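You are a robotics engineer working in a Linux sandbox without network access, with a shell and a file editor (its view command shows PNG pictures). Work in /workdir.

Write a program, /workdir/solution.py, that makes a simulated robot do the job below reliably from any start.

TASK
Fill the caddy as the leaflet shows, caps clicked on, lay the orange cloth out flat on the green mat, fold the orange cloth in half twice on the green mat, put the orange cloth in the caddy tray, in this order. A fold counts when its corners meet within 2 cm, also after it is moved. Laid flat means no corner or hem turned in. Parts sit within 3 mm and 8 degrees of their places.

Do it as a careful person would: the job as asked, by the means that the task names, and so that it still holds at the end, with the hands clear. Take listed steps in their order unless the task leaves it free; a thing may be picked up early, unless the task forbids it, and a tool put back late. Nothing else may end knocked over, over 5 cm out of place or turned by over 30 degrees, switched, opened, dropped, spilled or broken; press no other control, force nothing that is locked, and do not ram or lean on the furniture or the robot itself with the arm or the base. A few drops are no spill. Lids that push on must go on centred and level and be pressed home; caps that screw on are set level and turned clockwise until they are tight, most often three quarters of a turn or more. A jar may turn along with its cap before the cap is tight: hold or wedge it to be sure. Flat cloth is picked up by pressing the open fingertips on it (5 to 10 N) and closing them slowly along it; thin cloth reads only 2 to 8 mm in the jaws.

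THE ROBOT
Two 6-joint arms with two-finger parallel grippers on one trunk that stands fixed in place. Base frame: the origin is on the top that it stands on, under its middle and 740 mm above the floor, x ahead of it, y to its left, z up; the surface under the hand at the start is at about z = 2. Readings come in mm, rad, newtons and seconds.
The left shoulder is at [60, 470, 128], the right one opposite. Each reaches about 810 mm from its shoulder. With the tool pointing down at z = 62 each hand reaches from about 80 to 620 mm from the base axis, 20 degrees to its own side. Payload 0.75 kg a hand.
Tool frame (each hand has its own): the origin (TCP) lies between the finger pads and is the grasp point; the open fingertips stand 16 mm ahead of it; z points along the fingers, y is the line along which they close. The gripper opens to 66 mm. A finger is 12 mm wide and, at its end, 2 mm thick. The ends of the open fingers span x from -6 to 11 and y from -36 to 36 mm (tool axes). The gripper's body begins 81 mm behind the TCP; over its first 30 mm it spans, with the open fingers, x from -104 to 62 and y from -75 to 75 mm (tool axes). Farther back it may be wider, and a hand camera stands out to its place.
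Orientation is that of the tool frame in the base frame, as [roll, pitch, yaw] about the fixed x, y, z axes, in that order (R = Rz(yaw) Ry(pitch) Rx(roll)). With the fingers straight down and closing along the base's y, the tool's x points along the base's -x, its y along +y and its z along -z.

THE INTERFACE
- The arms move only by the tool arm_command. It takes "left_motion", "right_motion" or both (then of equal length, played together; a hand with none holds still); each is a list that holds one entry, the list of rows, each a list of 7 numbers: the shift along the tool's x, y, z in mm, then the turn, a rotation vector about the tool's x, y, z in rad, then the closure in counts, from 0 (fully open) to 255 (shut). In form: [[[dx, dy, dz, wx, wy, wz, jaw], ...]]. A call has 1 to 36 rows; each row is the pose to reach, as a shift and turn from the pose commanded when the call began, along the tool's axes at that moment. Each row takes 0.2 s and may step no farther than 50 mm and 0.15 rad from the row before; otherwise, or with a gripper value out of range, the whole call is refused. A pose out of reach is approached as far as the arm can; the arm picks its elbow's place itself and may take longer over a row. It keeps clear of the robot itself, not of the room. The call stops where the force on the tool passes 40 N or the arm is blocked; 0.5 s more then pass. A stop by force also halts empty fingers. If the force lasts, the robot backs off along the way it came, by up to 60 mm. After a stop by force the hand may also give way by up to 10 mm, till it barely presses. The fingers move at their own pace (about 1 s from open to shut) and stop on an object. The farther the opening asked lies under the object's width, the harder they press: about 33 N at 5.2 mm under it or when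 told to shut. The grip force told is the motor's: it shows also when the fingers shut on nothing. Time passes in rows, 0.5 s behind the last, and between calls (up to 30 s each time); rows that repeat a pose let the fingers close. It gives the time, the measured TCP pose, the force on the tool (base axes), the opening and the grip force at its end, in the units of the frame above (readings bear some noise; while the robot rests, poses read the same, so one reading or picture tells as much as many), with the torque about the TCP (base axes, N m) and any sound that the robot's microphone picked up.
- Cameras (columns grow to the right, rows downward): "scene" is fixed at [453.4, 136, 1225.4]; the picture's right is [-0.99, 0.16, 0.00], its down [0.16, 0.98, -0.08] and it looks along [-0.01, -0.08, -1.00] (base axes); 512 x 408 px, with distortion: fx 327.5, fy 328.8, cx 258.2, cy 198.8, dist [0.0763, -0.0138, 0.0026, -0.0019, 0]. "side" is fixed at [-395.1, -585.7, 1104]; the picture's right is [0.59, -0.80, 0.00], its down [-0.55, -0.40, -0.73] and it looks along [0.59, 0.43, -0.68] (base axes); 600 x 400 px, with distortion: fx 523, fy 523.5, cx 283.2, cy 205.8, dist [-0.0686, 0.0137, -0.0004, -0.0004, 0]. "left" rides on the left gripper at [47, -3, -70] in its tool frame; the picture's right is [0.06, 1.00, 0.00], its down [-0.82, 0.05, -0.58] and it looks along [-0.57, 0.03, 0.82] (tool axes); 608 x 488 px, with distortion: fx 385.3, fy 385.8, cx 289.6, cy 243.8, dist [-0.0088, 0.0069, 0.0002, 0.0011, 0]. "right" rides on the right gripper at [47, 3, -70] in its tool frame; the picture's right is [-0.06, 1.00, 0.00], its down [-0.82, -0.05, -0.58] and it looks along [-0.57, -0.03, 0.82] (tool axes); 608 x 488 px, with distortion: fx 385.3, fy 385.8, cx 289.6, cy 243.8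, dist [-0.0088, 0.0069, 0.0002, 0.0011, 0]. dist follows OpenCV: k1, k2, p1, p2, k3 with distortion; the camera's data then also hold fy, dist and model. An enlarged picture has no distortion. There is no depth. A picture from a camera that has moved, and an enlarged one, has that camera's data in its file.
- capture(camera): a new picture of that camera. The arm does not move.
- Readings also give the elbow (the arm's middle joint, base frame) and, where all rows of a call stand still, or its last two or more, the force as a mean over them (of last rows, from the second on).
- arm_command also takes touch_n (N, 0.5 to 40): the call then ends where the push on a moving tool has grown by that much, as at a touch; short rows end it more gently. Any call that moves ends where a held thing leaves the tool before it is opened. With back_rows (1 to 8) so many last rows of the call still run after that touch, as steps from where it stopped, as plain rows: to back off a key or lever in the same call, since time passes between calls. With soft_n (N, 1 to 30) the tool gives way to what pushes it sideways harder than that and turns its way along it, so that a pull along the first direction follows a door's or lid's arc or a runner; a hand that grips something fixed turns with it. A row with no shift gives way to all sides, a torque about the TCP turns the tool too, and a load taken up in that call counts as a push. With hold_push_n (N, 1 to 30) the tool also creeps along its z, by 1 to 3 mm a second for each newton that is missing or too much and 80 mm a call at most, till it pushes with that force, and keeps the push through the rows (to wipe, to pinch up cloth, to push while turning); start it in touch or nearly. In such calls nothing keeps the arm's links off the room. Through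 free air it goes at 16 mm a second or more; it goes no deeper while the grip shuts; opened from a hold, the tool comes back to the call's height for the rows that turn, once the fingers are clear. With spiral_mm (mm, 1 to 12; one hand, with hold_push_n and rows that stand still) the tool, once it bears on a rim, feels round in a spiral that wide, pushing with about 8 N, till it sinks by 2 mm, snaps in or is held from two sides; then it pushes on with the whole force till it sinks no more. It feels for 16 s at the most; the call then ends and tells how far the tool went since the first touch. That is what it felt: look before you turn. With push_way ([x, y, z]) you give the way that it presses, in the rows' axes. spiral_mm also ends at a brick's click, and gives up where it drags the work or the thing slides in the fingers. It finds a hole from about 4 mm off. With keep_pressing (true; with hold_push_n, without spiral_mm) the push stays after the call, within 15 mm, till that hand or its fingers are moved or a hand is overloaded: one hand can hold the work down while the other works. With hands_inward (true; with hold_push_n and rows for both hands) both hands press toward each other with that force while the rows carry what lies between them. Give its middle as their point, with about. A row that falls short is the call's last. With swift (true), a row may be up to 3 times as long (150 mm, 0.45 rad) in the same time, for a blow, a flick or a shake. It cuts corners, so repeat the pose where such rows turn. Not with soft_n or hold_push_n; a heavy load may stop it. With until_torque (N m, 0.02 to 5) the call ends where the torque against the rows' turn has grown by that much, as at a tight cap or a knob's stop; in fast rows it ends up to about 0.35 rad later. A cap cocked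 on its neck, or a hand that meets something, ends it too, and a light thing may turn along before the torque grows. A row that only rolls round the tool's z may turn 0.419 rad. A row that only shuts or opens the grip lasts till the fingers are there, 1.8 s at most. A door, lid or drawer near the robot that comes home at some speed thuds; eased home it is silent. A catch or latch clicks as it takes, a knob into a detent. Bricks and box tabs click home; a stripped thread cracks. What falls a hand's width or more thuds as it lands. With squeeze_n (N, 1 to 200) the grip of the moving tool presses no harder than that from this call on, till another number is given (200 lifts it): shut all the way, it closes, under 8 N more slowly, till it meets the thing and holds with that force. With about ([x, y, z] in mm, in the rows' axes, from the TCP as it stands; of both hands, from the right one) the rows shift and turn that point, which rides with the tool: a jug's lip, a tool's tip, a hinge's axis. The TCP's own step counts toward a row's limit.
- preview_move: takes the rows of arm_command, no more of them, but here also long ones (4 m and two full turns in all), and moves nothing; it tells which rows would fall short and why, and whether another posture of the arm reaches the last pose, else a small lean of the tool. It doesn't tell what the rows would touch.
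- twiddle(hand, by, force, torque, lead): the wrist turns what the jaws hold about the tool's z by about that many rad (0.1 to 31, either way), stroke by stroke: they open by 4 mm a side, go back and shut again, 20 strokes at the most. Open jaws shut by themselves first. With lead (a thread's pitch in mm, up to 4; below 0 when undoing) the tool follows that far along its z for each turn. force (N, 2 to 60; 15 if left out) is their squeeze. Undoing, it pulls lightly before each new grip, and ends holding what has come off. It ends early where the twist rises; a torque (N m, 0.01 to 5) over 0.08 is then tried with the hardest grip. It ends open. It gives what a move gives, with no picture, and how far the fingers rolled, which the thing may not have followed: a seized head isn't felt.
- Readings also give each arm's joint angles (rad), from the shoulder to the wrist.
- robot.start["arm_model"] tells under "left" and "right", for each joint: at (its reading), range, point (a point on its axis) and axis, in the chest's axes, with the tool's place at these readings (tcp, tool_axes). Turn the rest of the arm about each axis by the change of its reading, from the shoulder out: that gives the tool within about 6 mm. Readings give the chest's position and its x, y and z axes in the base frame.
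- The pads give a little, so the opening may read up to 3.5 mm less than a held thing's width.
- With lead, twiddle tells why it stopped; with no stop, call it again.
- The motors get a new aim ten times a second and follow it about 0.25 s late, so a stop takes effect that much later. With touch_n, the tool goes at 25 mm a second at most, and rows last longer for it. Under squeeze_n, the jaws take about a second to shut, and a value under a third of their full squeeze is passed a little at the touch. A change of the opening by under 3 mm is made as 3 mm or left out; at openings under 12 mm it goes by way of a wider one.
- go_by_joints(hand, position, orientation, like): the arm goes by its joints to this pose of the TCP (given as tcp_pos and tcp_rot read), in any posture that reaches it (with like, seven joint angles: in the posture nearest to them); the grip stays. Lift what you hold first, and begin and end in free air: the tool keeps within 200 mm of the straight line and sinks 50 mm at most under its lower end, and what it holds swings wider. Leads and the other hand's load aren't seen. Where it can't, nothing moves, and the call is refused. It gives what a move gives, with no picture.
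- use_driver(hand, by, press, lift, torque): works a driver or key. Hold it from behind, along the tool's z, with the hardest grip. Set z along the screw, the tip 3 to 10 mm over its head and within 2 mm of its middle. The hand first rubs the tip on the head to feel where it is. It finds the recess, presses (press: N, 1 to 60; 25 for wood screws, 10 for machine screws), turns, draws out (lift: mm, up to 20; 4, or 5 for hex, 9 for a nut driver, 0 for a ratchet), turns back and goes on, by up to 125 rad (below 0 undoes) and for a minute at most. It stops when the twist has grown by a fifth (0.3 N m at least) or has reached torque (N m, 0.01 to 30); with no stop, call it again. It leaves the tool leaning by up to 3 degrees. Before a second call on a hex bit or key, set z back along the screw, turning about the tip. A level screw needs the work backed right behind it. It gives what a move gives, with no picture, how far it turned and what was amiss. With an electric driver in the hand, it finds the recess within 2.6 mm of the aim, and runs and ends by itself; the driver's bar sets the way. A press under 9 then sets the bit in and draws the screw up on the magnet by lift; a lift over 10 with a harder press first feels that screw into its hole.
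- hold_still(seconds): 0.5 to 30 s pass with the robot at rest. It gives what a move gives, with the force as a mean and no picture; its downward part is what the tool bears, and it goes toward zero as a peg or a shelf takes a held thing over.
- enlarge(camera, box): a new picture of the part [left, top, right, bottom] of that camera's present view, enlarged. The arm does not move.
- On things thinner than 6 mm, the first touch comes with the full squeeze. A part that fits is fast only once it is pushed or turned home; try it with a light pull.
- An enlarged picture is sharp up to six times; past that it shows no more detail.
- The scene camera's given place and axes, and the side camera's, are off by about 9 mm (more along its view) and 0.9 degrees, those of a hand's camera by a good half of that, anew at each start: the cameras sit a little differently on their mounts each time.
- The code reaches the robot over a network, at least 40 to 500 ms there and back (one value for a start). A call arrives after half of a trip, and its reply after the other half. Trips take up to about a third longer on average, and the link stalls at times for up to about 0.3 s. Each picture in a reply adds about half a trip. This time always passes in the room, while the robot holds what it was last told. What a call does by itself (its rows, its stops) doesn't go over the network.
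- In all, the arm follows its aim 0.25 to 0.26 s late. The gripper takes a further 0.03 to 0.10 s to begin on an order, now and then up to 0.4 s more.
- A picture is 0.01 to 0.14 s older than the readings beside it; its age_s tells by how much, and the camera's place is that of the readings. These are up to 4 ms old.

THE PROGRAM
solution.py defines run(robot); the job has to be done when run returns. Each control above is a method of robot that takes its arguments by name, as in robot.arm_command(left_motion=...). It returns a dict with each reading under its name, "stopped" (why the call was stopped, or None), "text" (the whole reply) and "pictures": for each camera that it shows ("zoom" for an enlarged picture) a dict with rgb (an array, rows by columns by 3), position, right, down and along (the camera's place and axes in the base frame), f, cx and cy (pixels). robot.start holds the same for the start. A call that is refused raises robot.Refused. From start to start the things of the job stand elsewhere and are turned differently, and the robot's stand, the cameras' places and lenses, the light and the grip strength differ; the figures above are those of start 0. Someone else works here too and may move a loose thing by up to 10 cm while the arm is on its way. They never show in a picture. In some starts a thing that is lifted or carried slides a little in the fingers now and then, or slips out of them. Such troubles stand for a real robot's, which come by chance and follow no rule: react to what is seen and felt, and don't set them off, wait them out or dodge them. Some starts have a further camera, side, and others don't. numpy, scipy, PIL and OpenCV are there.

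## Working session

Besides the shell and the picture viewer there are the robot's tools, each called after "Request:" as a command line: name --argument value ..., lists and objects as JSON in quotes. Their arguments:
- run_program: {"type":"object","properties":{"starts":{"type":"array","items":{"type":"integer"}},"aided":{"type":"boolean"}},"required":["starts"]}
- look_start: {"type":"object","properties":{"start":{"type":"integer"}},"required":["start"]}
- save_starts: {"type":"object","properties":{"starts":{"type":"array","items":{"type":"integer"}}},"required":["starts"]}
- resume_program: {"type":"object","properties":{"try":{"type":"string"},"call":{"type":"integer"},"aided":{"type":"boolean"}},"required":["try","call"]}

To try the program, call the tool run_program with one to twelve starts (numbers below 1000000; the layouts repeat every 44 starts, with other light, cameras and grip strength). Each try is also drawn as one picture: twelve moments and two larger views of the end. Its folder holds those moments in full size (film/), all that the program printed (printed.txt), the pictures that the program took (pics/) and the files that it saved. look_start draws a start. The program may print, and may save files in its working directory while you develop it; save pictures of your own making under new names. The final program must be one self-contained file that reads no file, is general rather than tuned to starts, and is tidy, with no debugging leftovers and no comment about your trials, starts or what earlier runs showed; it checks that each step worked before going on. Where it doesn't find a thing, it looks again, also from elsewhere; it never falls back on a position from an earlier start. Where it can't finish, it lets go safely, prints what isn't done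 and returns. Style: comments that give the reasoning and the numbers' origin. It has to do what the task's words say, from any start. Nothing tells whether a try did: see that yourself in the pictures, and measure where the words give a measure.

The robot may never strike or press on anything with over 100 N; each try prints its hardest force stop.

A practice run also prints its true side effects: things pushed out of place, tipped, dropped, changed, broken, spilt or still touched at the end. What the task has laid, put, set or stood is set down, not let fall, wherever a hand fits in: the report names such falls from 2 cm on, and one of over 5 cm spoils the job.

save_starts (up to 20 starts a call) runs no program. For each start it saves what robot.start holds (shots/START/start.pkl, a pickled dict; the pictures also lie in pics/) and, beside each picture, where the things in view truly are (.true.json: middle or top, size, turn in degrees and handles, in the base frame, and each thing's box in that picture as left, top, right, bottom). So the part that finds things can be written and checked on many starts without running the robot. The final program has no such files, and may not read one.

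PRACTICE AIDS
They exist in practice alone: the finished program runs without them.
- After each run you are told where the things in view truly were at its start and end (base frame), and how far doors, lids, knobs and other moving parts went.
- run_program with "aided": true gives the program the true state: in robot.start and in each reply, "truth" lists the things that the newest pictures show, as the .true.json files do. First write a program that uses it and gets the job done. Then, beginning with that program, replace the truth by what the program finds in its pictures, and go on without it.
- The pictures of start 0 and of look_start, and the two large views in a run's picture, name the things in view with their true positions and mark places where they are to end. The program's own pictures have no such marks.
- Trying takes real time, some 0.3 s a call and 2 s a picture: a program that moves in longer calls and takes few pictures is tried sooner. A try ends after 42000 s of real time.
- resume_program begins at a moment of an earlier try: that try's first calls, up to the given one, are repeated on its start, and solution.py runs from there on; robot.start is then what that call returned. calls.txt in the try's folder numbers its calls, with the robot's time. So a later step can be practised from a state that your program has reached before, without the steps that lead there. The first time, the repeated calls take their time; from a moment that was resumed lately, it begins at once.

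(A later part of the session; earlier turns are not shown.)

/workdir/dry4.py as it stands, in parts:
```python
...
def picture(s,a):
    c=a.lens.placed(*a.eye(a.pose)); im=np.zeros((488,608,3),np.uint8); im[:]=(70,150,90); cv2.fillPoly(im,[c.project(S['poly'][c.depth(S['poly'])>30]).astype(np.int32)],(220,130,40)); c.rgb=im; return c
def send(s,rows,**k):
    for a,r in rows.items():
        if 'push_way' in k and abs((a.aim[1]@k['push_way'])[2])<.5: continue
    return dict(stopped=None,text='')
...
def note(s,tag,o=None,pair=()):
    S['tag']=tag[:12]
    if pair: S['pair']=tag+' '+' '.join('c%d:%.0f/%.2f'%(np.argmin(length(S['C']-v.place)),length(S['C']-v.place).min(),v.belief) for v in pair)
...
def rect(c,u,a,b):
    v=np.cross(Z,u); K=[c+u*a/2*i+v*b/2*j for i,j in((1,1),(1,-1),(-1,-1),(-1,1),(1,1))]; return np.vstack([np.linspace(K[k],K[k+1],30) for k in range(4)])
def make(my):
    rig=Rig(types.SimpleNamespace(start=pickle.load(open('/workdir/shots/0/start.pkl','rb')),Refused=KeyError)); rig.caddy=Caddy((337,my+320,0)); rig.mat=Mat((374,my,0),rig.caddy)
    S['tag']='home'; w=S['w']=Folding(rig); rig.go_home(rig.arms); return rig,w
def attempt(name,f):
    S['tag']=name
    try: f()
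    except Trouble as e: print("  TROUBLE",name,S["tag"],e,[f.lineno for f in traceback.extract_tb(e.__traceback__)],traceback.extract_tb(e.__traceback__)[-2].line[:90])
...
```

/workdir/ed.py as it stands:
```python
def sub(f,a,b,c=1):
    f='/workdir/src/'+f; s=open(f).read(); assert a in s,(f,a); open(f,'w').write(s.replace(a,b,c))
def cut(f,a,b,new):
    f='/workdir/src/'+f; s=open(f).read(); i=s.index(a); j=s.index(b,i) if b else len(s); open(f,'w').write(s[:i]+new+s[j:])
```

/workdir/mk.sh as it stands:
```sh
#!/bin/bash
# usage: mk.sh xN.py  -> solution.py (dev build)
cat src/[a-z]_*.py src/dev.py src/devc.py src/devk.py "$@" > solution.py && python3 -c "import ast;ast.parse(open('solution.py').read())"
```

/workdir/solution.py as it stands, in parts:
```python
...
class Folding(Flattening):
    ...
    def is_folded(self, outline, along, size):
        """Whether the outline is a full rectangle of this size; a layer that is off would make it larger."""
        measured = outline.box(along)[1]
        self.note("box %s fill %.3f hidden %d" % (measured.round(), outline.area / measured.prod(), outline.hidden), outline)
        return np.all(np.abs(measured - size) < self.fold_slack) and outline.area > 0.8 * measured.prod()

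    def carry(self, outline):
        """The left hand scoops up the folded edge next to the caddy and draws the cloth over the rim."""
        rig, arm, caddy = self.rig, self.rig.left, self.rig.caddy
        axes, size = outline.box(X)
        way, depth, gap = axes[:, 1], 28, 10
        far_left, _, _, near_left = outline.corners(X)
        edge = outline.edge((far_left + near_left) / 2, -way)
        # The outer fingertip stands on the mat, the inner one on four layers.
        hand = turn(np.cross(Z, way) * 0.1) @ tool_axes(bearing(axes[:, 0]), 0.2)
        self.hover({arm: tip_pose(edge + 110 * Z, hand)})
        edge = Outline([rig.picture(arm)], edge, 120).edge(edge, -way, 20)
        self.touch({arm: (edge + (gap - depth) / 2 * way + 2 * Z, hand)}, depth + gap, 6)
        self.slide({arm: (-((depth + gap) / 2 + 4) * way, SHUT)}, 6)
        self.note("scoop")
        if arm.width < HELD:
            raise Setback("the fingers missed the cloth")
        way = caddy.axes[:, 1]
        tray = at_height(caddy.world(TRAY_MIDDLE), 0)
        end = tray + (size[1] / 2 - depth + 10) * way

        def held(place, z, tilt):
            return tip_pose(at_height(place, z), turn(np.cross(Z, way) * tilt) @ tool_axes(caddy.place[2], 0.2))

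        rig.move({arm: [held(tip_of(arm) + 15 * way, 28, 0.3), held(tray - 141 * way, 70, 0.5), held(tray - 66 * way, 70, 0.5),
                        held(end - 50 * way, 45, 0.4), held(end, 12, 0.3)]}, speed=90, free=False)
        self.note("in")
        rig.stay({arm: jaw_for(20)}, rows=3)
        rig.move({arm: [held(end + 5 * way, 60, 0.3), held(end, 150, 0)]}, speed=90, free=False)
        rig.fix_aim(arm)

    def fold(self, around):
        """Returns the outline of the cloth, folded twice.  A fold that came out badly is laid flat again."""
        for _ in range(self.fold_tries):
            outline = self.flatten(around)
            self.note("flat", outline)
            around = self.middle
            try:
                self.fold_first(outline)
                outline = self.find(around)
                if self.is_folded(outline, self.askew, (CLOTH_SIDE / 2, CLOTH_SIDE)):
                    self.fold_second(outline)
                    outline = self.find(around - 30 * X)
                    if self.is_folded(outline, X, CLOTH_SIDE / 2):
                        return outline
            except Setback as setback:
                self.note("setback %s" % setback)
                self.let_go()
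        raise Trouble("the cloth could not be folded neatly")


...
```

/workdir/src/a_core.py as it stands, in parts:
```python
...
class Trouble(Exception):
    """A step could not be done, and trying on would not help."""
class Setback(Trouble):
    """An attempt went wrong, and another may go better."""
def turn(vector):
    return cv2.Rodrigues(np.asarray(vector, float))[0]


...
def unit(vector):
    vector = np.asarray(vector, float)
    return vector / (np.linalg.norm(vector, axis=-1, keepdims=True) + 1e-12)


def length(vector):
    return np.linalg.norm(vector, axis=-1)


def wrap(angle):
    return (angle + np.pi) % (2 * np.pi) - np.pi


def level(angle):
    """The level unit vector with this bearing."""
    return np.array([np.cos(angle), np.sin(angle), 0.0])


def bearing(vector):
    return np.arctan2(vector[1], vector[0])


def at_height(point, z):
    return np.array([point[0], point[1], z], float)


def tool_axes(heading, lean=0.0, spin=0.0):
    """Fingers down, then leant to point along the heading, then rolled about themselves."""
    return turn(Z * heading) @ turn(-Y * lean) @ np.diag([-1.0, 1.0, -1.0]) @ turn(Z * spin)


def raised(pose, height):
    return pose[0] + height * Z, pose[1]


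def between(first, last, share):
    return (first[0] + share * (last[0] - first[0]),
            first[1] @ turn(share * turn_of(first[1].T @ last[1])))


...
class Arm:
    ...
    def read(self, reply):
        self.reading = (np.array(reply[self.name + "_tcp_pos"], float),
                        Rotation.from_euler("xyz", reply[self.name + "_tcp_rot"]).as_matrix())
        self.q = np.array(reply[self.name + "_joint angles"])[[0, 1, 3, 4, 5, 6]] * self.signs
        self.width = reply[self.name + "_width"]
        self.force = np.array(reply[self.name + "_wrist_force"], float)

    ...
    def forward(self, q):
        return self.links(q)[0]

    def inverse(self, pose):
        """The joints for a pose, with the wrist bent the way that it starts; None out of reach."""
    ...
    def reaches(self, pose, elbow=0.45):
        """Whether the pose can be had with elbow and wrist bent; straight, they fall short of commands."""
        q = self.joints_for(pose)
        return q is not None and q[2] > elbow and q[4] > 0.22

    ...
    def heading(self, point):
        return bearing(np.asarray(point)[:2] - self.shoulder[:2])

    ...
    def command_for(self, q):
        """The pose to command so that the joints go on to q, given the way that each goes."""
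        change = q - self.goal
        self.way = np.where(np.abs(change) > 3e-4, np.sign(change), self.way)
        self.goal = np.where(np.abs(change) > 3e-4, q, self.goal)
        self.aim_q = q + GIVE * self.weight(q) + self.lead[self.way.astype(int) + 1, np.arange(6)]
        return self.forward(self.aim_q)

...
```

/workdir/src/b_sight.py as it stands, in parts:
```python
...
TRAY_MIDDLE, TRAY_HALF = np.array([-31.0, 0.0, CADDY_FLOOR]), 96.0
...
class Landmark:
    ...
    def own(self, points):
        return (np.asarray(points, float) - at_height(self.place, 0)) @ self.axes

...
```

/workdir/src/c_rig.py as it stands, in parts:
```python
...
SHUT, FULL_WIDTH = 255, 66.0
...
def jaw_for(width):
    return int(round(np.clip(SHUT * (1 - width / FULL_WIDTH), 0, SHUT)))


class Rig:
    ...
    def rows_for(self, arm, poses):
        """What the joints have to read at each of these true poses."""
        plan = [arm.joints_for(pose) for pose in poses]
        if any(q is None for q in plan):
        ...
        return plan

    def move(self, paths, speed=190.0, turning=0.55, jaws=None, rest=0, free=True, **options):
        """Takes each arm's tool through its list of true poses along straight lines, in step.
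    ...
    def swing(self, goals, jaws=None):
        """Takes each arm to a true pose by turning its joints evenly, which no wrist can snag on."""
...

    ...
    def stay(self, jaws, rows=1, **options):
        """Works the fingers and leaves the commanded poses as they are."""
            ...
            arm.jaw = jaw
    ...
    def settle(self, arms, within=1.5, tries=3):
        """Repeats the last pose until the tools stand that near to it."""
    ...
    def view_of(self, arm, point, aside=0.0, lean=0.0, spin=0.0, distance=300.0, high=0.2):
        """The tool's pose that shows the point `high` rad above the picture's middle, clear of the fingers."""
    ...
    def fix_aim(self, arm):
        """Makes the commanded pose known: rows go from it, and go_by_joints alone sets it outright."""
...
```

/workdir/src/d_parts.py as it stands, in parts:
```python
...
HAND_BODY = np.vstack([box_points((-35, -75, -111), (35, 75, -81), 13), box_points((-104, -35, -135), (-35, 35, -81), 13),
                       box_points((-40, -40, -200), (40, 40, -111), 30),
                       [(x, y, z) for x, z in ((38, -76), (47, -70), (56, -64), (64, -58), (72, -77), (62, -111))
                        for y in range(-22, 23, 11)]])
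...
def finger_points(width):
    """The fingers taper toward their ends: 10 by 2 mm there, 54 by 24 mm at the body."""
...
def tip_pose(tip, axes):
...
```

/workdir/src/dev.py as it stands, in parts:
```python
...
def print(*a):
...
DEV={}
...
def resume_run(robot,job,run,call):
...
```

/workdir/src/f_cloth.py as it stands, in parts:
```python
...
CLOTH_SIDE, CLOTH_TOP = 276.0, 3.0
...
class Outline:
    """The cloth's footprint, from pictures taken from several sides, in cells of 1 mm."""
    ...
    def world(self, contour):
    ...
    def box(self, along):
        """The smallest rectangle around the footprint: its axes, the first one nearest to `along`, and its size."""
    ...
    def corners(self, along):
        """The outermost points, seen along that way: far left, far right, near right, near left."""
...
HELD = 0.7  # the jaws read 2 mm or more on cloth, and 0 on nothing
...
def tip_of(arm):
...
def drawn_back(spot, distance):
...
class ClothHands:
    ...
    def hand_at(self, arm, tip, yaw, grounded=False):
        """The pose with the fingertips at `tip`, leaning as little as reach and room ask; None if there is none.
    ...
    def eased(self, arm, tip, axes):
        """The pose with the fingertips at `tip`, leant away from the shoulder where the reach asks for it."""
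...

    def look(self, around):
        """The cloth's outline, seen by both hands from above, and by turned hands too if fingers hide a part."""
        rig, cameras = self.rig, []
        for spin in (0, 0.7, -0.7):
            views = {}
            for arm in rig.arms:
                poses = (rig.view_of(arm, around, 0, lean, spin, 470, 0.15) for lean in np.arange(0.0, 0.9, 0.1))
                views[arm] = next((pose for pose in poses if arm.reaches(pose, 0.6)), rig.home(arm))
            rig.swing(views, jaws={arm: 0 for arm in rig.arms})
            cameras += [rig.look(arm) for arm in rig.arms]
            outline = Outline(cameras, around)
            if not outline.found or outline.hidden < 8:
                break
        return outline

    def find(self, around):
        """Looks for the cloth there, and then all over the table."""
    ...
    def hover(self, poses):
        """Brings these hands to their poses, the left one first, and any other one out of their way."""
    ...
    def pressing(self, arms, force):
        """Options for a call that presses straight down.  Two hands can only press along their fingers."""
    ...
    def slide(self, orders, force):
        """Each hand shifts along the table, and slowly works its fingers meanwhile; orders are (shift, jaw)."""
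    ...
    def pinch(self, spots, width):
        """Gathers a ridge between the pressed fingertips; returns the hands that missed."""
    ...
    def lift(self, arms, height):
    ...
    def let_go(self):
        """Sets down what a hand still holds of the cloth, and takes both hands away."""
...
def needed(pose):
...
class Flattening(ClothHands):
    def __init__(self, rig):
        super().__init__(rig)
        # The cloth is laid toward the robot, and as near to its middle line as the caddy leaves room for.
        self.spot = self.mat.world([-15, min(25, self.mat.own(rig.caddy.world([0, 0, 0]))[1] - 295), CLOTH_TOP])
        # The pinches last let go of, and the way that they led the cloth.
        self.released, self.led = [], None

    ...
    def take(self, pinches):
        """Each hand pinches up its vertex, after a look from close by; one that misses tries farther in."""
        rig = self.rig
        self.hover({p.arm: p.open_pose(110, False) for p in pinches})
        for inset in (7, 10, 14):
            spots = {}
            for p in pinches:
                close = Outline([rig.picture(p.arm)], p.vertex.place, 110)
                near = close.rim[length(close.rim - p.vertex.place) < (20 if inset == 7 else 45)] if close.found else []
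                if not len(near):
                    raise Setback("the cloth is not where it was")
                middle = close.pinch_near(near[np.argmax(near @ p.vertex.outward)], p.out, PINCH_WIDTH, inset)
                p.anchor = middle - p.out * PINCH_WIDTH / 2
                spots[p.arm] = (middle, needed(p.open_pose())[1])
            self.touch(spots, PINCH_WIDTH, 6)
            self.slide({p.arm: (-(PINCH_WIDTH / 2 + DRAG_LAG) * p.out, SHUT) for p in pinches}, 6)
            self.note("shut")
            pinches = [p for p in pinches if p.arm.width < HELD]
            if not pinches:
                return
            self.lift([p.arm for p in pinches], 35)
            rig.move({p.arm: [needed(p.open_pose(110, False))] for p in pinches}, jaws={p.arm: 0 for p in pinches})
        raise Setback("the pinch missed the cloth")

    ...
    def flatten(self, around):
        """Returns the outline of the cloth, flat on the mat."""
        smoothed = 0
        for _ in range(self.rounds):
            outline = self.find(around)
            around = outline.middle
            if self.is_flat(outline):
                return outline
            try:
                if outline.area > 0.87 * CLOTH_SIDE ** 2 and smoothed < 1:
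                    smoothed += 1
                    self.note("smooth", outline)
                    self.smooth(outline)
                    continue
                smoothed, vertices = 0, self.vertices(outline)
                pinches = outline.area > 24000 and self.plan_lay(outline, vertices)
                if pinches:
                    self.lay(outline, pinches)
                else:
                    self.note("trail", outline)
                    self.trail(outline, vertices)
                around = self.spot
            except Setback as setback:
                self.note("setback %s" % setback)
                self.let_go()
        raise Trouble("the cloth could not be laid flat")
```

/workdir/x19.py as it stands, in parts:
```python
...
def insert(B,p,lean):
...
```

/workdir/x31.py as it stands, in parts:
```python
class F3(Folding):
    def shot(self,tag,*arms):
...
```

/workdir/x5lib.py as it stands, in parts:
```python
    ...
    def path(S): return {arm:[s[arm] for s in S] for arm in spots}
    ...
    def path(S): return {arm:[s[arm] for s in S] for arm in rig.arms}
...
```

```bash
cd /workdir && cp src/g_fold.py g_fold_v2.py && cat > src/g_fold.py <<'EOF'


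# ---------------------------------------------------------------------------
# Folding the cloth and putting it away.
#
# A cloth that hangs from the line of its fold has its halves level by their own weight, so the
# first fold is made by lifting it there and laying it down from its hems.  A pinch from above takes
# only the top layer of two; so for the second fold one hand raises the near end by the fold that
# it still holds, the other gets a finger under both corners, and they turn that end over like a page.
# ---------------------------------------------------------------------------

FLAT_LEAN = 1.05  # with the jaws wide open, the gripper's body then just clears the table


def upper_side(axes):
    """The way from the lower finger to the upper one."""
    return axes[:, 1] * np.sign(axes[2, 1])


def lower_finger_at(point, axes, width):
    return tip_pose(point + (width / 2 + 1) * upper_side(axes), axes)


def lower_finger_of(arm):
    return tip_of(arm) - (arm.width / 2 + 1) * upper_side(arm.pose[1])


class Folding(Flattening):
    def __init__(self, rig):
        super().__init__(rig)
        # Folded once, the cloth lies along the mat's x, where each arm reaches both its ends.
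        self.along, self.left_way = self.mat.axes[:, 0], self.mat.axes[:, 1]
        self.middle = self.mat.world([-29, min(-90 - self.mat.place[1], 10), CLOTH_TOP])

    def trim(self, arms, within=2.5):
        """Shifts the commands by what the tools lack of their targets; unlike settle() it learns nothing from that."""
        for _ in range(3):
            rows = {arm: [(arm.forward(arm.goal), arm.aim)] for arm in arms if length(arm.pose[0] - arm.target[0]) > within}
            if not rows:
                return
            for arm in rows:
                arm.aim = (arm.aim[0] + 0.8 * (arm.pose[0] - arm.target[0]), arm.aim[1])
            self.rig.send(rows)

    def shift_and_grip(self, orders):
        """Each hand works its fingers evenly while it goes to a pose; orders are (pose, jaw)."""
        rows = {}
        for arm, (pose, arm.jaw) in orders.items():
            plan = self.rig.rows_for(arm, [between(arm.target or arm.pose, pose, share) for share in np.linspace(0.2, 1, 6)])
            rows[arm], arm.target = [(arm.forward(q), arm.command_for(q)) for q in plan], pose
        self.rig.send(rows, gradually=True)

    def trailing(self, arm, tip, axes, tilt):
        """The pose with the fingers tilted toward the cloth that trails to the right, as far as they can be."""
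        for angle in np.arange(tilt, -0.01, -0.05):
            pose = tip_pose(tip, turn(-self.along * angle) @ axes)
            if arm.reaches(pose, 0.7):
                return pose
        return self.eased(arm, tip, turn(-self.along * tilt * (arm is self.rig.left)) @ axes)

    def fold_first(self, outline):
        """Returns the outline of the cloth folded once.  The left hand still holds the fold's near end."""
        rig, right = self.rig, self.rig.right
        far_left, far_right, near_right, near_left = outline.corners(X)
        near, far = (near_left + near_right) / 2, (far_left + far_right) / 2
        line = unit(far - near)
        spots = {}
        for arm, end, inward in zip(rig.arms, (near, far), (line, -line)):
            tip = outline.edge(end, inward) + 11 * inward
            spots[arm] = tip, needed(self.hand_at(arm, tip, bearing(-line), True))[1]
        self.hover({arm: drawn_back(spot, 100) for arm, spot in spots.items()})
        for arm, inward in zip(rig.arms, (line, -line)):
            # The close look tells how far the hem is; where its middle is, the corners told better.
            tip, axes = spots[arm]
            spots[arm] = Outline([rig.picture(arm)], tip, 120).edge(tip - 11 * inward, inward, 14) + 11 * inward, axes
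        missed = rig.arms
        for width in (33, 39, 45):
            missed = self.pinch({arm: spots[arm] for arm in missed}, width)
            if not missed:
                break
            self.lift(missed, 35)
        else:
            raise Setback("the pinch missed the cloth")
        self.lift(rig.arms, 45)
        middle, span = (spots[right][0] + spots[rig.left][0]) / 2, length(spots[right][0] - spots[rig.left][0])
        end, angle = self.middle + 55 * self.left_way, wrap(bearing(self.along) - bearing(line))

        def go(steps, **options):
            rig.move({arm: [self.trailing(arm, at_height(place, z) + side * span / 2 * turn(Z * angle * share) @ line,
                                          tool_axes(bearing(-line) + angle * share), tilt) for place, z, share, tilt in steps]
                      for arm, side in zip(rig.arms, (-1, 1))}, speed=105, free=False, **options)

        # The hems touch down with the hands at 125 mm.  They are brought in at a glancing angle and
        # then drawn along, so that no corner stays turned under.
        reach = (end[1] + 262)
        steps = [(end - back * self.left_way, z, 1, tilt) for back, z, tilt in
                 ((reach, 158, 0.4), (reach - 18, 133, 0.45), (reach - 62, 110, 0.5), (reach - 165, 30, 0.6), (0, 15, 0.6))]
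        go([(middle + 0.15 * (steps[0][0] - middle), 160, 0, 0), ((middle + steps[0][0]) / 2, 165, 0.5, 0.2), steps[0]], rest=3)
        self.note("hang")
        go(steps[1:])
        self.note("laid")
        place, axes = right.pose
        right.target = None
        self.shift_and_grip({right: ((place + 12 * self.left_way, axes), jaw_for(30))})
        self.lift([right], 110)
        views = (rig.view_of(right, self.middle, 0, lean, 0, 420, 0.15) for lean in np.arange(0, 0.9, 0.1))
        rig.swing({right: next(pose for pose in views if right.reaches(pose, 0.6))}, jaws={right: 0})
        return Outline([rig.look(right)], self.middle)

    def fold_second(self, outline):
        rig, left, right = self.rig, self.rig.left, self.rig.right
        far_fold, far_corner, near_corner, _ = outline.corners(X)
        along = unit(far_corner - near_corner)
        inward = np.cross(Z, along)
        # The raised end comes toward the corners by so much that its hem stays all but taut.
        fold_start, fold_axes = at_height(tip_of(left) - 16 * inward + 4 * along, 66), left.pose[1]
        left.target = None
        rig.move({left: [tip_pose(fold_start, fold_axes)]}, speed=60, free=False)
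        self.trim([left], 5)
        self.shot("lifted")
        flat = tool_axes(bearing(along), FLAT_LEAN, -np.pi / 2)

        def finger(depth, aside, z):
            return lower_finger_at(at_height(near_corner + depth * along + aside * inward, z), flat, FULL_WIDTH)

        rig.swing({right: finger(-40, 62, 60)}, jaws={right: 0})
        rig.move({right: [finger(-25, 62, 9)]}, speed=90)
        self.trim([right])
        self.shot("before", right)
        rig.move({right: [finger(22, 62, 8), finger(24, 16, 8)]}, speed=50, free=False)
        self.shot("slid", right)
        corner_start = at_height(near_corner + 27 * along + 16 * inward, 22)
        self.shift_and_grip({right: (tip_pose(corner_start, flat), SHUT)})
        self.shot("clamped", right)
        if right.width < HELD:
            raise Setback("the fingers missed the corners")
        fold_end = at_height(far_fold - 12 * along - 14 * inward, 20)
        corner_end = at_height(far_corner - 18 * along + 18 * inward, 14)
        paths = {left: [], right: []}
        for share in np.linspace(0, 1, 11)[2:]:
            over, rise = (1 - np.cos(np.pi * share)) / 2, np.sin(np.pi * share)
            paths[left].append(self.eased(left, fold_start + over * (fold_end - fold_start) + rise * (65 * Z + 12 * inward),
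                                          fold_axes @ turn(-Z * np.pi * share)))
            # The right hand leans aside on the way, to keep clear of the left one.
            axes = turn(along * (0.15 * share + 0.5 * rise)) @ turn(inward * FLAT_LEAN * min(1, 1.3 * share)) @ flat
            paths[right].append(self.eased(right, corner_start + over * (corner_end - corner_start) + rise * 85 * Z, axes))
        rig.move(paths, speed=90, turning=0.8, free=False)
        self.trim(rig.arms, 3)
        self.shot("over", right, left)
        if min(left.width, right.width) < HELD:
            raise Setback("the cloth slipped out")
        # The left hand's lower finger stays between the layers while it opens.  The right hand's
        # near finger stays too, and then strokes the corners down, which stand up in front of it.
        fold_axes, stroking = left.target[1], turn(-inward * 0.2) @ right.target[1]
        self.shift_and_grip({left: (lower_finger_at(fold_end, fold_axes, 22), jaw_for(22)),
                             right: (lower_finger_at(corner_end, stroking, 36), jaw_for(36))})
        self.shot("open", right)
        rig.move({left: [lower_finger_at(fold_end + step, fold_axes, 22) for step in (24 * inward + 8 * Z, 40 * inward + 70 * Z)],
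                  right: [lower_finger_at(corner_end + 22 * along - 18 * inward + z * Z, stroking, 36) for z in (-2, 90)]},
                 speed=60, free=False)
        self.shot("off", right)
        for arm in rig.arms:
            rig.fix_aim(arm)

    def is_folded(self, outline, size):
        """Whether the outline is a full rectangle of this size; a layer that is off would make it larger."""
        measured = outline.box(X)[1]
        self.note("box %s fill %.3f hidden %d" % (measured.round(), outline.area / measured.prod(), outline.hidden), outline)
        return np.all(np.abs(measured - size) < self.fold_slack) and outline.area > 0.8 * measured.prod()

    def carry(self, outline):
        """The left hand gets a finger under the folded edges next to the caddy, and draws the cloth over the rim."""
        rig, arm, caddy = self.rig, self.rig.left, self.rig.caddy
        axes, size = outline.box(X)
        way, width = axes[:, 1], 46
        far_left, _, _, near_left = outline.corners(X)
        edge = outline.edge((far_left + near_left) / 2, -way)
        hand = tool_axes(bearing(-way), 0.8, -np.pi / 2)
        self.hover({arm: drawn_back((edge + 15 * Z, hand), 80)})
        rig.move({arm: [lower_finger_at(at_height(edge + 16 * way, z), hand, width) for z in (25, 7)]}, speed=80,
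                 jaws={arm: jaw_for(width)}, free=False)
        rig.stay({arm: arm.jaw}, rows=3, **self.pressing([arm], 2))
        self.shot("down", arm)
        for lag in (3, 0):
            missing = (lower_finger_of(arm) - edge) @ way + 14
            if missing > 2:
                self.slide({arm: (-(missing + lag) * way, arm.jaw)}, 2)
        self.shot("slid", arm)
        self.shift_and_grip({arm: (tip_pose(at_height(lower_finger_of(arm) - 3 * way, 9), hand), SHUT)})
        self.shot("scoop", arm)
        if arm.width < HELD:
            raise Setback("the fingers missed the cloth")
        self.lift([arm], 15)
        way = caddy.axes[:, 1]
        tray = at_height(caddy.world(TRAY_MIDDLE), 0)
        end = tray + (size[1] / 2 - 12) * way

        def held(place, z, lean):
            return tip_pose(at_height(place, z), tool_axes(bearing(-way), lean, -np.pi / 2))

        rig.move({arm: [held(tray - 160 * way + 10 * X, 45, 0.5), held(tray - 110 * way, 60, 0.45), held(tray - 66 * way, 60, 0.45),
                        held(end - 45 * way, 42, 0.4), held(end, 18, 0.4)]}, speed=90, free=False)
        self.trim([arm], 4)
        self.shot("in", arm)
        self.shift_and_grip({arm: (lower_finger_at(at_height(end, 14), arm.target[1], 24), jaw_for(24))})
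        rig.move({arm: [raised((arm.target[0] + 18 * way, arm.target[1]), 22), held(end + 15 * way, 150, 0.2)]}, speed=70, free=False)
        self.shot("off", arm)
        rig.fix_aim(arm)

    def fold(self, around):
        """Returns the outline of the cloth, folded twice.  A fold that came out badly is laid flat again."""
        for _ in range(self.fold_tries):
            outline = self.flatten(around)
            self.note("flat", outline)
            around = self.middle
            try:
                outline = self.fold_first(outline)
                if self.is_folded(outline, (CLOTH_SIDE, CLOTH_SIDE / 2)):
                    self.fold_second(outline)
                    outline = self.find(around + 69 * X)
                    if self.is_folded(outline, CLOTH_SIDE / 2):
                        return outline
            except Setback as setback:
                self.note("setback %s" % setback)
            self.let_go()
        raise Trouble("the cloth could not be folded neatly")
EOF
cat >> src/devk.py <<'EOF'
def _shot(self,tag,*arms):
    if DEV.get('shots',1):
        for a in arms: self.rig.picture(a)
    self.note(tag+' '+' '.join(str(tip_of(a).round().astype(int)).replace(' ',',') for a in self.rig.arms))
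ClothHands.shot=_shot
EOF
cat > x32.py <<'EOF'
def job(rig):
    r=rig.robot; r.quiet=True; w=Folding(rig); o=w.look(w.spot); w.note('flat',o)
    o=w.fold_first(o); w.is_folded(o,(276,138))
    w.fold_second(o); o=w.look(w.middle+69*X); w.is_folded(o,138)
    w.carry(o); o=w.look(rig.caddy.world(TRAY_MIDDLE)); w.is_folded(o,138)
def run(robot): resume_run(robot,job,'013_start4',104)
EOF
./mk.sh x32.py && cat > dry5.py <<'EOF'
exec(open('/workdir/dry4.py').read().split("if len(sys.argv)==1")[0])
V=len(sys.argv)>1
def nt(s,tag,o=None,pair=()):
    S['tag']=tag=tag.split()[0]
    if V: print(tag,[a.q.round(1) for a in rig.arms],[a.pose[1][:,2].round(1) for a in rig.arms])
    if tag=='laid': S['poly']=rect(w.middle+dx/3*X,level(a/3),276,140)
ClothHands.note=nt; Folding.trim=lambda *a:None
def sg(s,orders):
    for arm,(p,j) in orders.items(): s.rig.move({arm:[p]})
Folding.shift_and_grip=sg
for my in (-40,-90,-140)[:1 if V else 3]:
  for dx,a in ((0,0),(12,.12),(-15,-.12))[:1 if V else 3]:
    rig,w=make(my); print(my,dx,a); S['poly']=rect(w.spot+dx*X,level(a),276,276); o=w.look(w.spot)
    attempt('f',lambda:w.fold_second(w.fold_first(o)))
    S['poly']=rect(w.middle+(69+dx/3)*X,level(a/3),140,140); o=w.look(w.middle); attempt('carry',lambda:w.carry(o))
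EOF
python3 dry5.py 2>&1 | sed 's/array//g' | head -70
```

```text
-40 0 0
  WARN clamped right [ 465. -140.   30.] elbow 1.31 pitch 0.30 step 0.39 gap 39
  HANDS clamped 18
-40 12 0.12
  WARN clamped right [ 469. -135.   30.] elbow 1.27 pitch 0.29 step 0.47 gap 33
  HANDS clamped 18
-40 -15 -0.12
  HANDS clamped 18
-90 0 0
  WARN f right [477. -65. 119.] elbow 0.30 pitch 1.74 step 0.12 gap 71
  WARN clamped right [ 465. -140.   30.] elbow 1.31 pitch 0.30 step 0.39 gap 39
  HANDS clamped 18
  WARN carry left [418.  49.  85.] elbow 0.87 pitch 0.77 step 0.12 gap 4
  WARN carry left [418.  37.  79.] elbow 1.42 pitch 0.68 step 0.04 gap 1
-90 12 0.12
  TROUBLE f f the left hand cannot reach [242. -80. 119.] [32, 14, 2234, 1852, 690, 666] 
  WARN carry left [415.  48.  85.] elbow 0.87 pitch 0.72 step 0.11 gap 4
  WARN carry left [416.  37.  79.] elbow 1.45 pitch 0.64 step 0.04 gap 0
-90 -15 -0.12
  HANDS clamped 18
  WARN carry left [418.  48.  85.] elbow 0.87 pitch 0.81 step 0.11 gap 4
  WARN carry left [417.  37.  79.] elbow 1.41 pitch 0.72 step 0.04 gap 2
-140 0 0
  TROUBLE f f a hand has no room there [32, 14, 2233, 1947] 
  WARN carry left [417.   9.  85.] elbow 1.11 pitch 0.75 step 0.12 gap 4
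  WARN carry left [417.  -2.  79.] elbow 1.26 pitch 0.69 step 0.05 gap -3
-140 12 0.12
  TROUBLE f f a hand has no room there [32, 14, 2233, 1947] 
  WARN carry left [416.   8.  85.] elbow 1.10 pitch 0.71 step 0.11 gap 4
  WARN carry left [417.  -3.  79.] elbow 1.27 pitch 0.65 step 0.05 gap -3
-140 -15 -0.12
  WARN f left [199. -97. 117.] elbow 0.38 pitch 1.70 step 0.11 gap 175
  WARN clamped right [ 458. -184.   30.] elbow 1.49 pitch 0.29 step 0.41 gap 48
  WARN carry left [418.   9.  85.] elbow 1.10 pitch 0.80 step 0.11 gap 4
  WARN carry left [418.  -2.  79.] elbow 1.24 pitch 0.73 step 0.05 gap -3
```

```bash
cd /workdir && cat > lay3.py <<'EOF'
exec(open('/workdir/dry4.py').read().split("if len(sys.argv)==1")[0])
rig,w=make(-40); L,R=rig.arms; res=[]
H=np.vstack([HAND_BODY,finger_points(2)])[::3]
for sp in (1.0,1.3,1.7,2.2,3):
 for side in (0,.15,.3,.45):
  for pw in (1,2,3):
   for dz in (0,25,45):
    for lo in (.6,.75):
     m=9; g=99
     for yc in (-90,-130):
      for s in np.linspace(0,1,15):
        over,rise=(1-np.cos(np.pi*s))/2,np.sin(np.pi*s)
        pl=w.eased(L,np.array([222+248*over,yc+39+16*over+12*rise,66-46*over+(65-dz*0)*rise]),tool_axes(-np.pi/2,.6+(lo-.6)*rise,np.pi/2-np.pi*s))
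        pr=tip_pose([234+231*over,yc-53,22-8*over+(85-dz)*rise],turn(X*(.15*s+side*np.sin(np.pi*s**(1 if pw<3 else 1.4))**min(pw,2)))@turn(Y*1.05*min(1,sp*s))@tool_axes(0,1.05,-np.pi/2))
        m=min(m,R.inverse(pr)[4]); g=min(g,length((pl[0]+H@pl[1].T)[:,None]-(pr[0]+H@pr[1].T)).min())
     res.append((min(m*60,g),round(m,2),round(g),sp,side,pw,dz,lo))
for r in sorted(res)[::-1][:8]: print(r[1:])
print([r[1:] for r in sorted(res)[::-1] if r[6]==0][:5])
EOF
python3 lay3.py 2>&1 | sed 's/np.float64//g' | head
```

```text
((0.74), 14, 3, 0.15, 1, 25, 0.75)
((0.7), 14, 2.2, 0.15, 1, 25, 0.75)
((0.7), 14, 1.3, 0.15, 1, 0, 0.75)
((0.69), 14, 3, 0.15, 1, 45, 0.75)
((0.69), 14, 3, 0.15, 1, 45, 0.6)
((0.68), 14, 3, 0.3, 1, 0, 0.75)
((0.67), 14, 1.7, 0.15, 1, 25, 0.75)
((0.65), 14, 2.2, 0.15, 1, 45, 0.75)
[((0.7), 14, 1.3, 0.15, 1, 0, 0.75), ((0.68), 14, 3, 0.3, 1, 0, 0.75), ((0.64), 14, 1.0, 0.15, 1, 0, 0.75), ((0.63), 14, 2.2, 0.3, 1, 0, 0.75), ((0.58), 14, 1.7, 0.3, 1, 0, 0.75)]
```

```bash
cd /workdir && python3 - <<'EOF'
import sys; sys.path.insert(0,'/workdir')
from ed import sub
sub('g_fold.py','(0.15 * share + 0.5 * rise)','(0.3 * share + 0.2 * rise)')
sub('g_fold.py','self.hover({arm: drawn_back(spot, 100) for arm, spot in spots.items()})','self.hover({arm: self.facing(arm, *spot) for arm, spot in spots.items()})')
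sub('g_fold.py','self.hover({arm: drawn_back((edge + 15 * Z, hand), 80)})','self.hover({arm: lower_finger_at(at_height(edge + 16 * way, 90), hand, width)})')
sub('f_cloth.py','''    def look(self, around):''','''    def facing(self, arm, tip, axes):
        """A pose 100 mm from the spot, with that in the camera's view."""
        poses = [drawn_back((tip, turn(np.cross(level(arm.heading(tip)), Z) * lean) @ axes), 100) for lean in np.arange(0, 0.71, 0.05)]
        return next((pose for pose in poses if arm.reaches(pose, 0.7)), poses[-1])

    def look(self, around):''')
sub('f_cloth.py','self.spot = self.mat.world([-15, min(25, self.mat.own(rig.caddy.world([0, 0, 0]))[1] - 295), CLOTH_TOP])','self.spot = self.mat.world([-20, min(-55 - self.mat.place[1], 55), CLOTH_TOP])')
EOF
./mk.sh x32.py; python3 dry5.py 2>&1 | sed 's/array//g' | head -40; python3 dry5.py v 2>&1 | sed 's/array//g' | head -30
```

```text
-40 0 0
  HANDS clamped 15
-40 12 0.12
  HANDS clamped 16
-40 -15 -0.12
  HANDS clamped 12
-90 0 0
  HANDS clamped 15
-90 12 0.12
  HANDS clamped 16
-90 -15 -0.12
  HANDS clamped 12
-140 0 0
  HANDS clamped 15
-140 12 0.12
  TROUBLE f f a hand has no room there [32, 14, 2238, 1952] 
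-140 -15 -0.12
  HANDS clamped 12
-40 0 0
pinch [([-1.3,  0.8,  1. ,  0. ,  1.3,  1.9]), ([ 0.8,  0.9,  0.8, -0.1,  1.4, -2.3])] [([-0.,  0., -1.]), ([ 0.1,  0. , -1. ])]
hang [([-1.3,  0.8,  0.8, -0.2,  0.5,  2. ]), ([ 0.6,  0.5,  1. , -0.3,  1.8, -2.6])] [([ 0.1, -0.9, -0.5]), ([ 0. , -0.4, -0.9])]
laid [([-1.2,  0.4,  1.8, -0.6,  0.4,  2.4]), ([ 0.8,  0.9,  0.7, -0. ,  1.4, -2.3])] [([ 0. , -0.6, -0.8]), ([ 0.1,  0.1, -1. ])]
lifted [([-1.2,  0.4,  1.7, -0.4,  0.6,  2.2]), ([ 1. , -0. ,  1.4,  0. ,  1.8,  0. ])] [([-0. , -0.6, -0.8]), ([ 0.,  0., -1.])]
before [([-1.2,  0.4,  1.7, -0.4,  0.6,  2.2]), ([ 1.7,  0.4,  2. , -1.1,  1.3,  0.8])] [([-0. , -0.6, -0.8]), ([ 0.9,  0. , -0.5])]
slid [([-1.2,  0.4,  1.7, -0.4,  0.6,  2.2]), ([ 1.6,  0.3,  2.2, -1.3,  1.1,  0.9])] [([-0. , -0.6, -0.8]), ([ 0.9,  0. , -0.5])]
clamped [([-1.2,  0.4,  1.7, -0.4,  0.6,  2.2]), ([ 1.6,  0.4,  2.2, -1.2,  1.2,  0.9])] [([-0. , -0.6, -0.8]), ([ 0.9,  0. , -0.5])]
  HANDS clamped 15
over [([-0.7,  0.9,  0.9, -0.5,  1. , -0.5]), ([ 0.6,  0.6,  1.4,  0.3,  1. , -1.1])] [([-0. , -0.6, -0.8]), ([-0. ,  0.3, -1. ])]
open [([-0.8,  0.9,  0.8, -0.5,  1. , -0.6]), ([ 0.6,  0.5,  1.5,  0.2,  0.8, -1.1])] [([ 0. , -0.6, -0.8]), ([ 0.2,  0.3, -0.9])]
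off [([-0.7,  0.7,  1. , -0.5,  1.1, -0.5]), ([ 0.6,  0.4,  1.3,  0.2,  1. , -1.1])] [([ 0. , -0.6, -0.8]), ([ 0.2,  0.3, -0.9])]
down [([-0.8,  0.7,  1.4, -1. ,  0.7, -0.1]), ([ 0.3, -0.3,  1.8,  0. ,  1.7,  0. ])] [([-0. , -0.7, -0.7]), ([ 0.,  0., -1.])]
slid [([-0.8,  0.7,  1.4, -1. ,  0.7, -0.1]), ([ 0.3, -0.3,  1.8,  0. ,  1.7,  0. ])] [([-0. , -0.7, -0.7]), ([ 0.,  0., -1.])]
scoop [([-0.8,  0.7,  1.4, -1. ,  0.7, -0. ]), ([ 0.3, -0.3,  1.8,  0. ,  1.7,  0. ])] [([-0. , -0.7, -0.7]), ([ 0.,  0., -1.])]
in [([-0.2, -0.1,  2.4, -0.6,  0.8,  0.2]), ([ 0.3, -0.3,  1.8,  0. ,  1.7,  0. ])] [([-0. , -0.4, -0.9]), ([ 0.,  0., -1.])]
off [([-0.3, -0.3,  2.1, -0.2,  1.3, -0.2]), ([ 0.3, -0.3,  1.8,  0. ,  1.7,  0. ])] [([ 0. , -0.2, -1. ]), ([ 0.,  0., -1.])]
```

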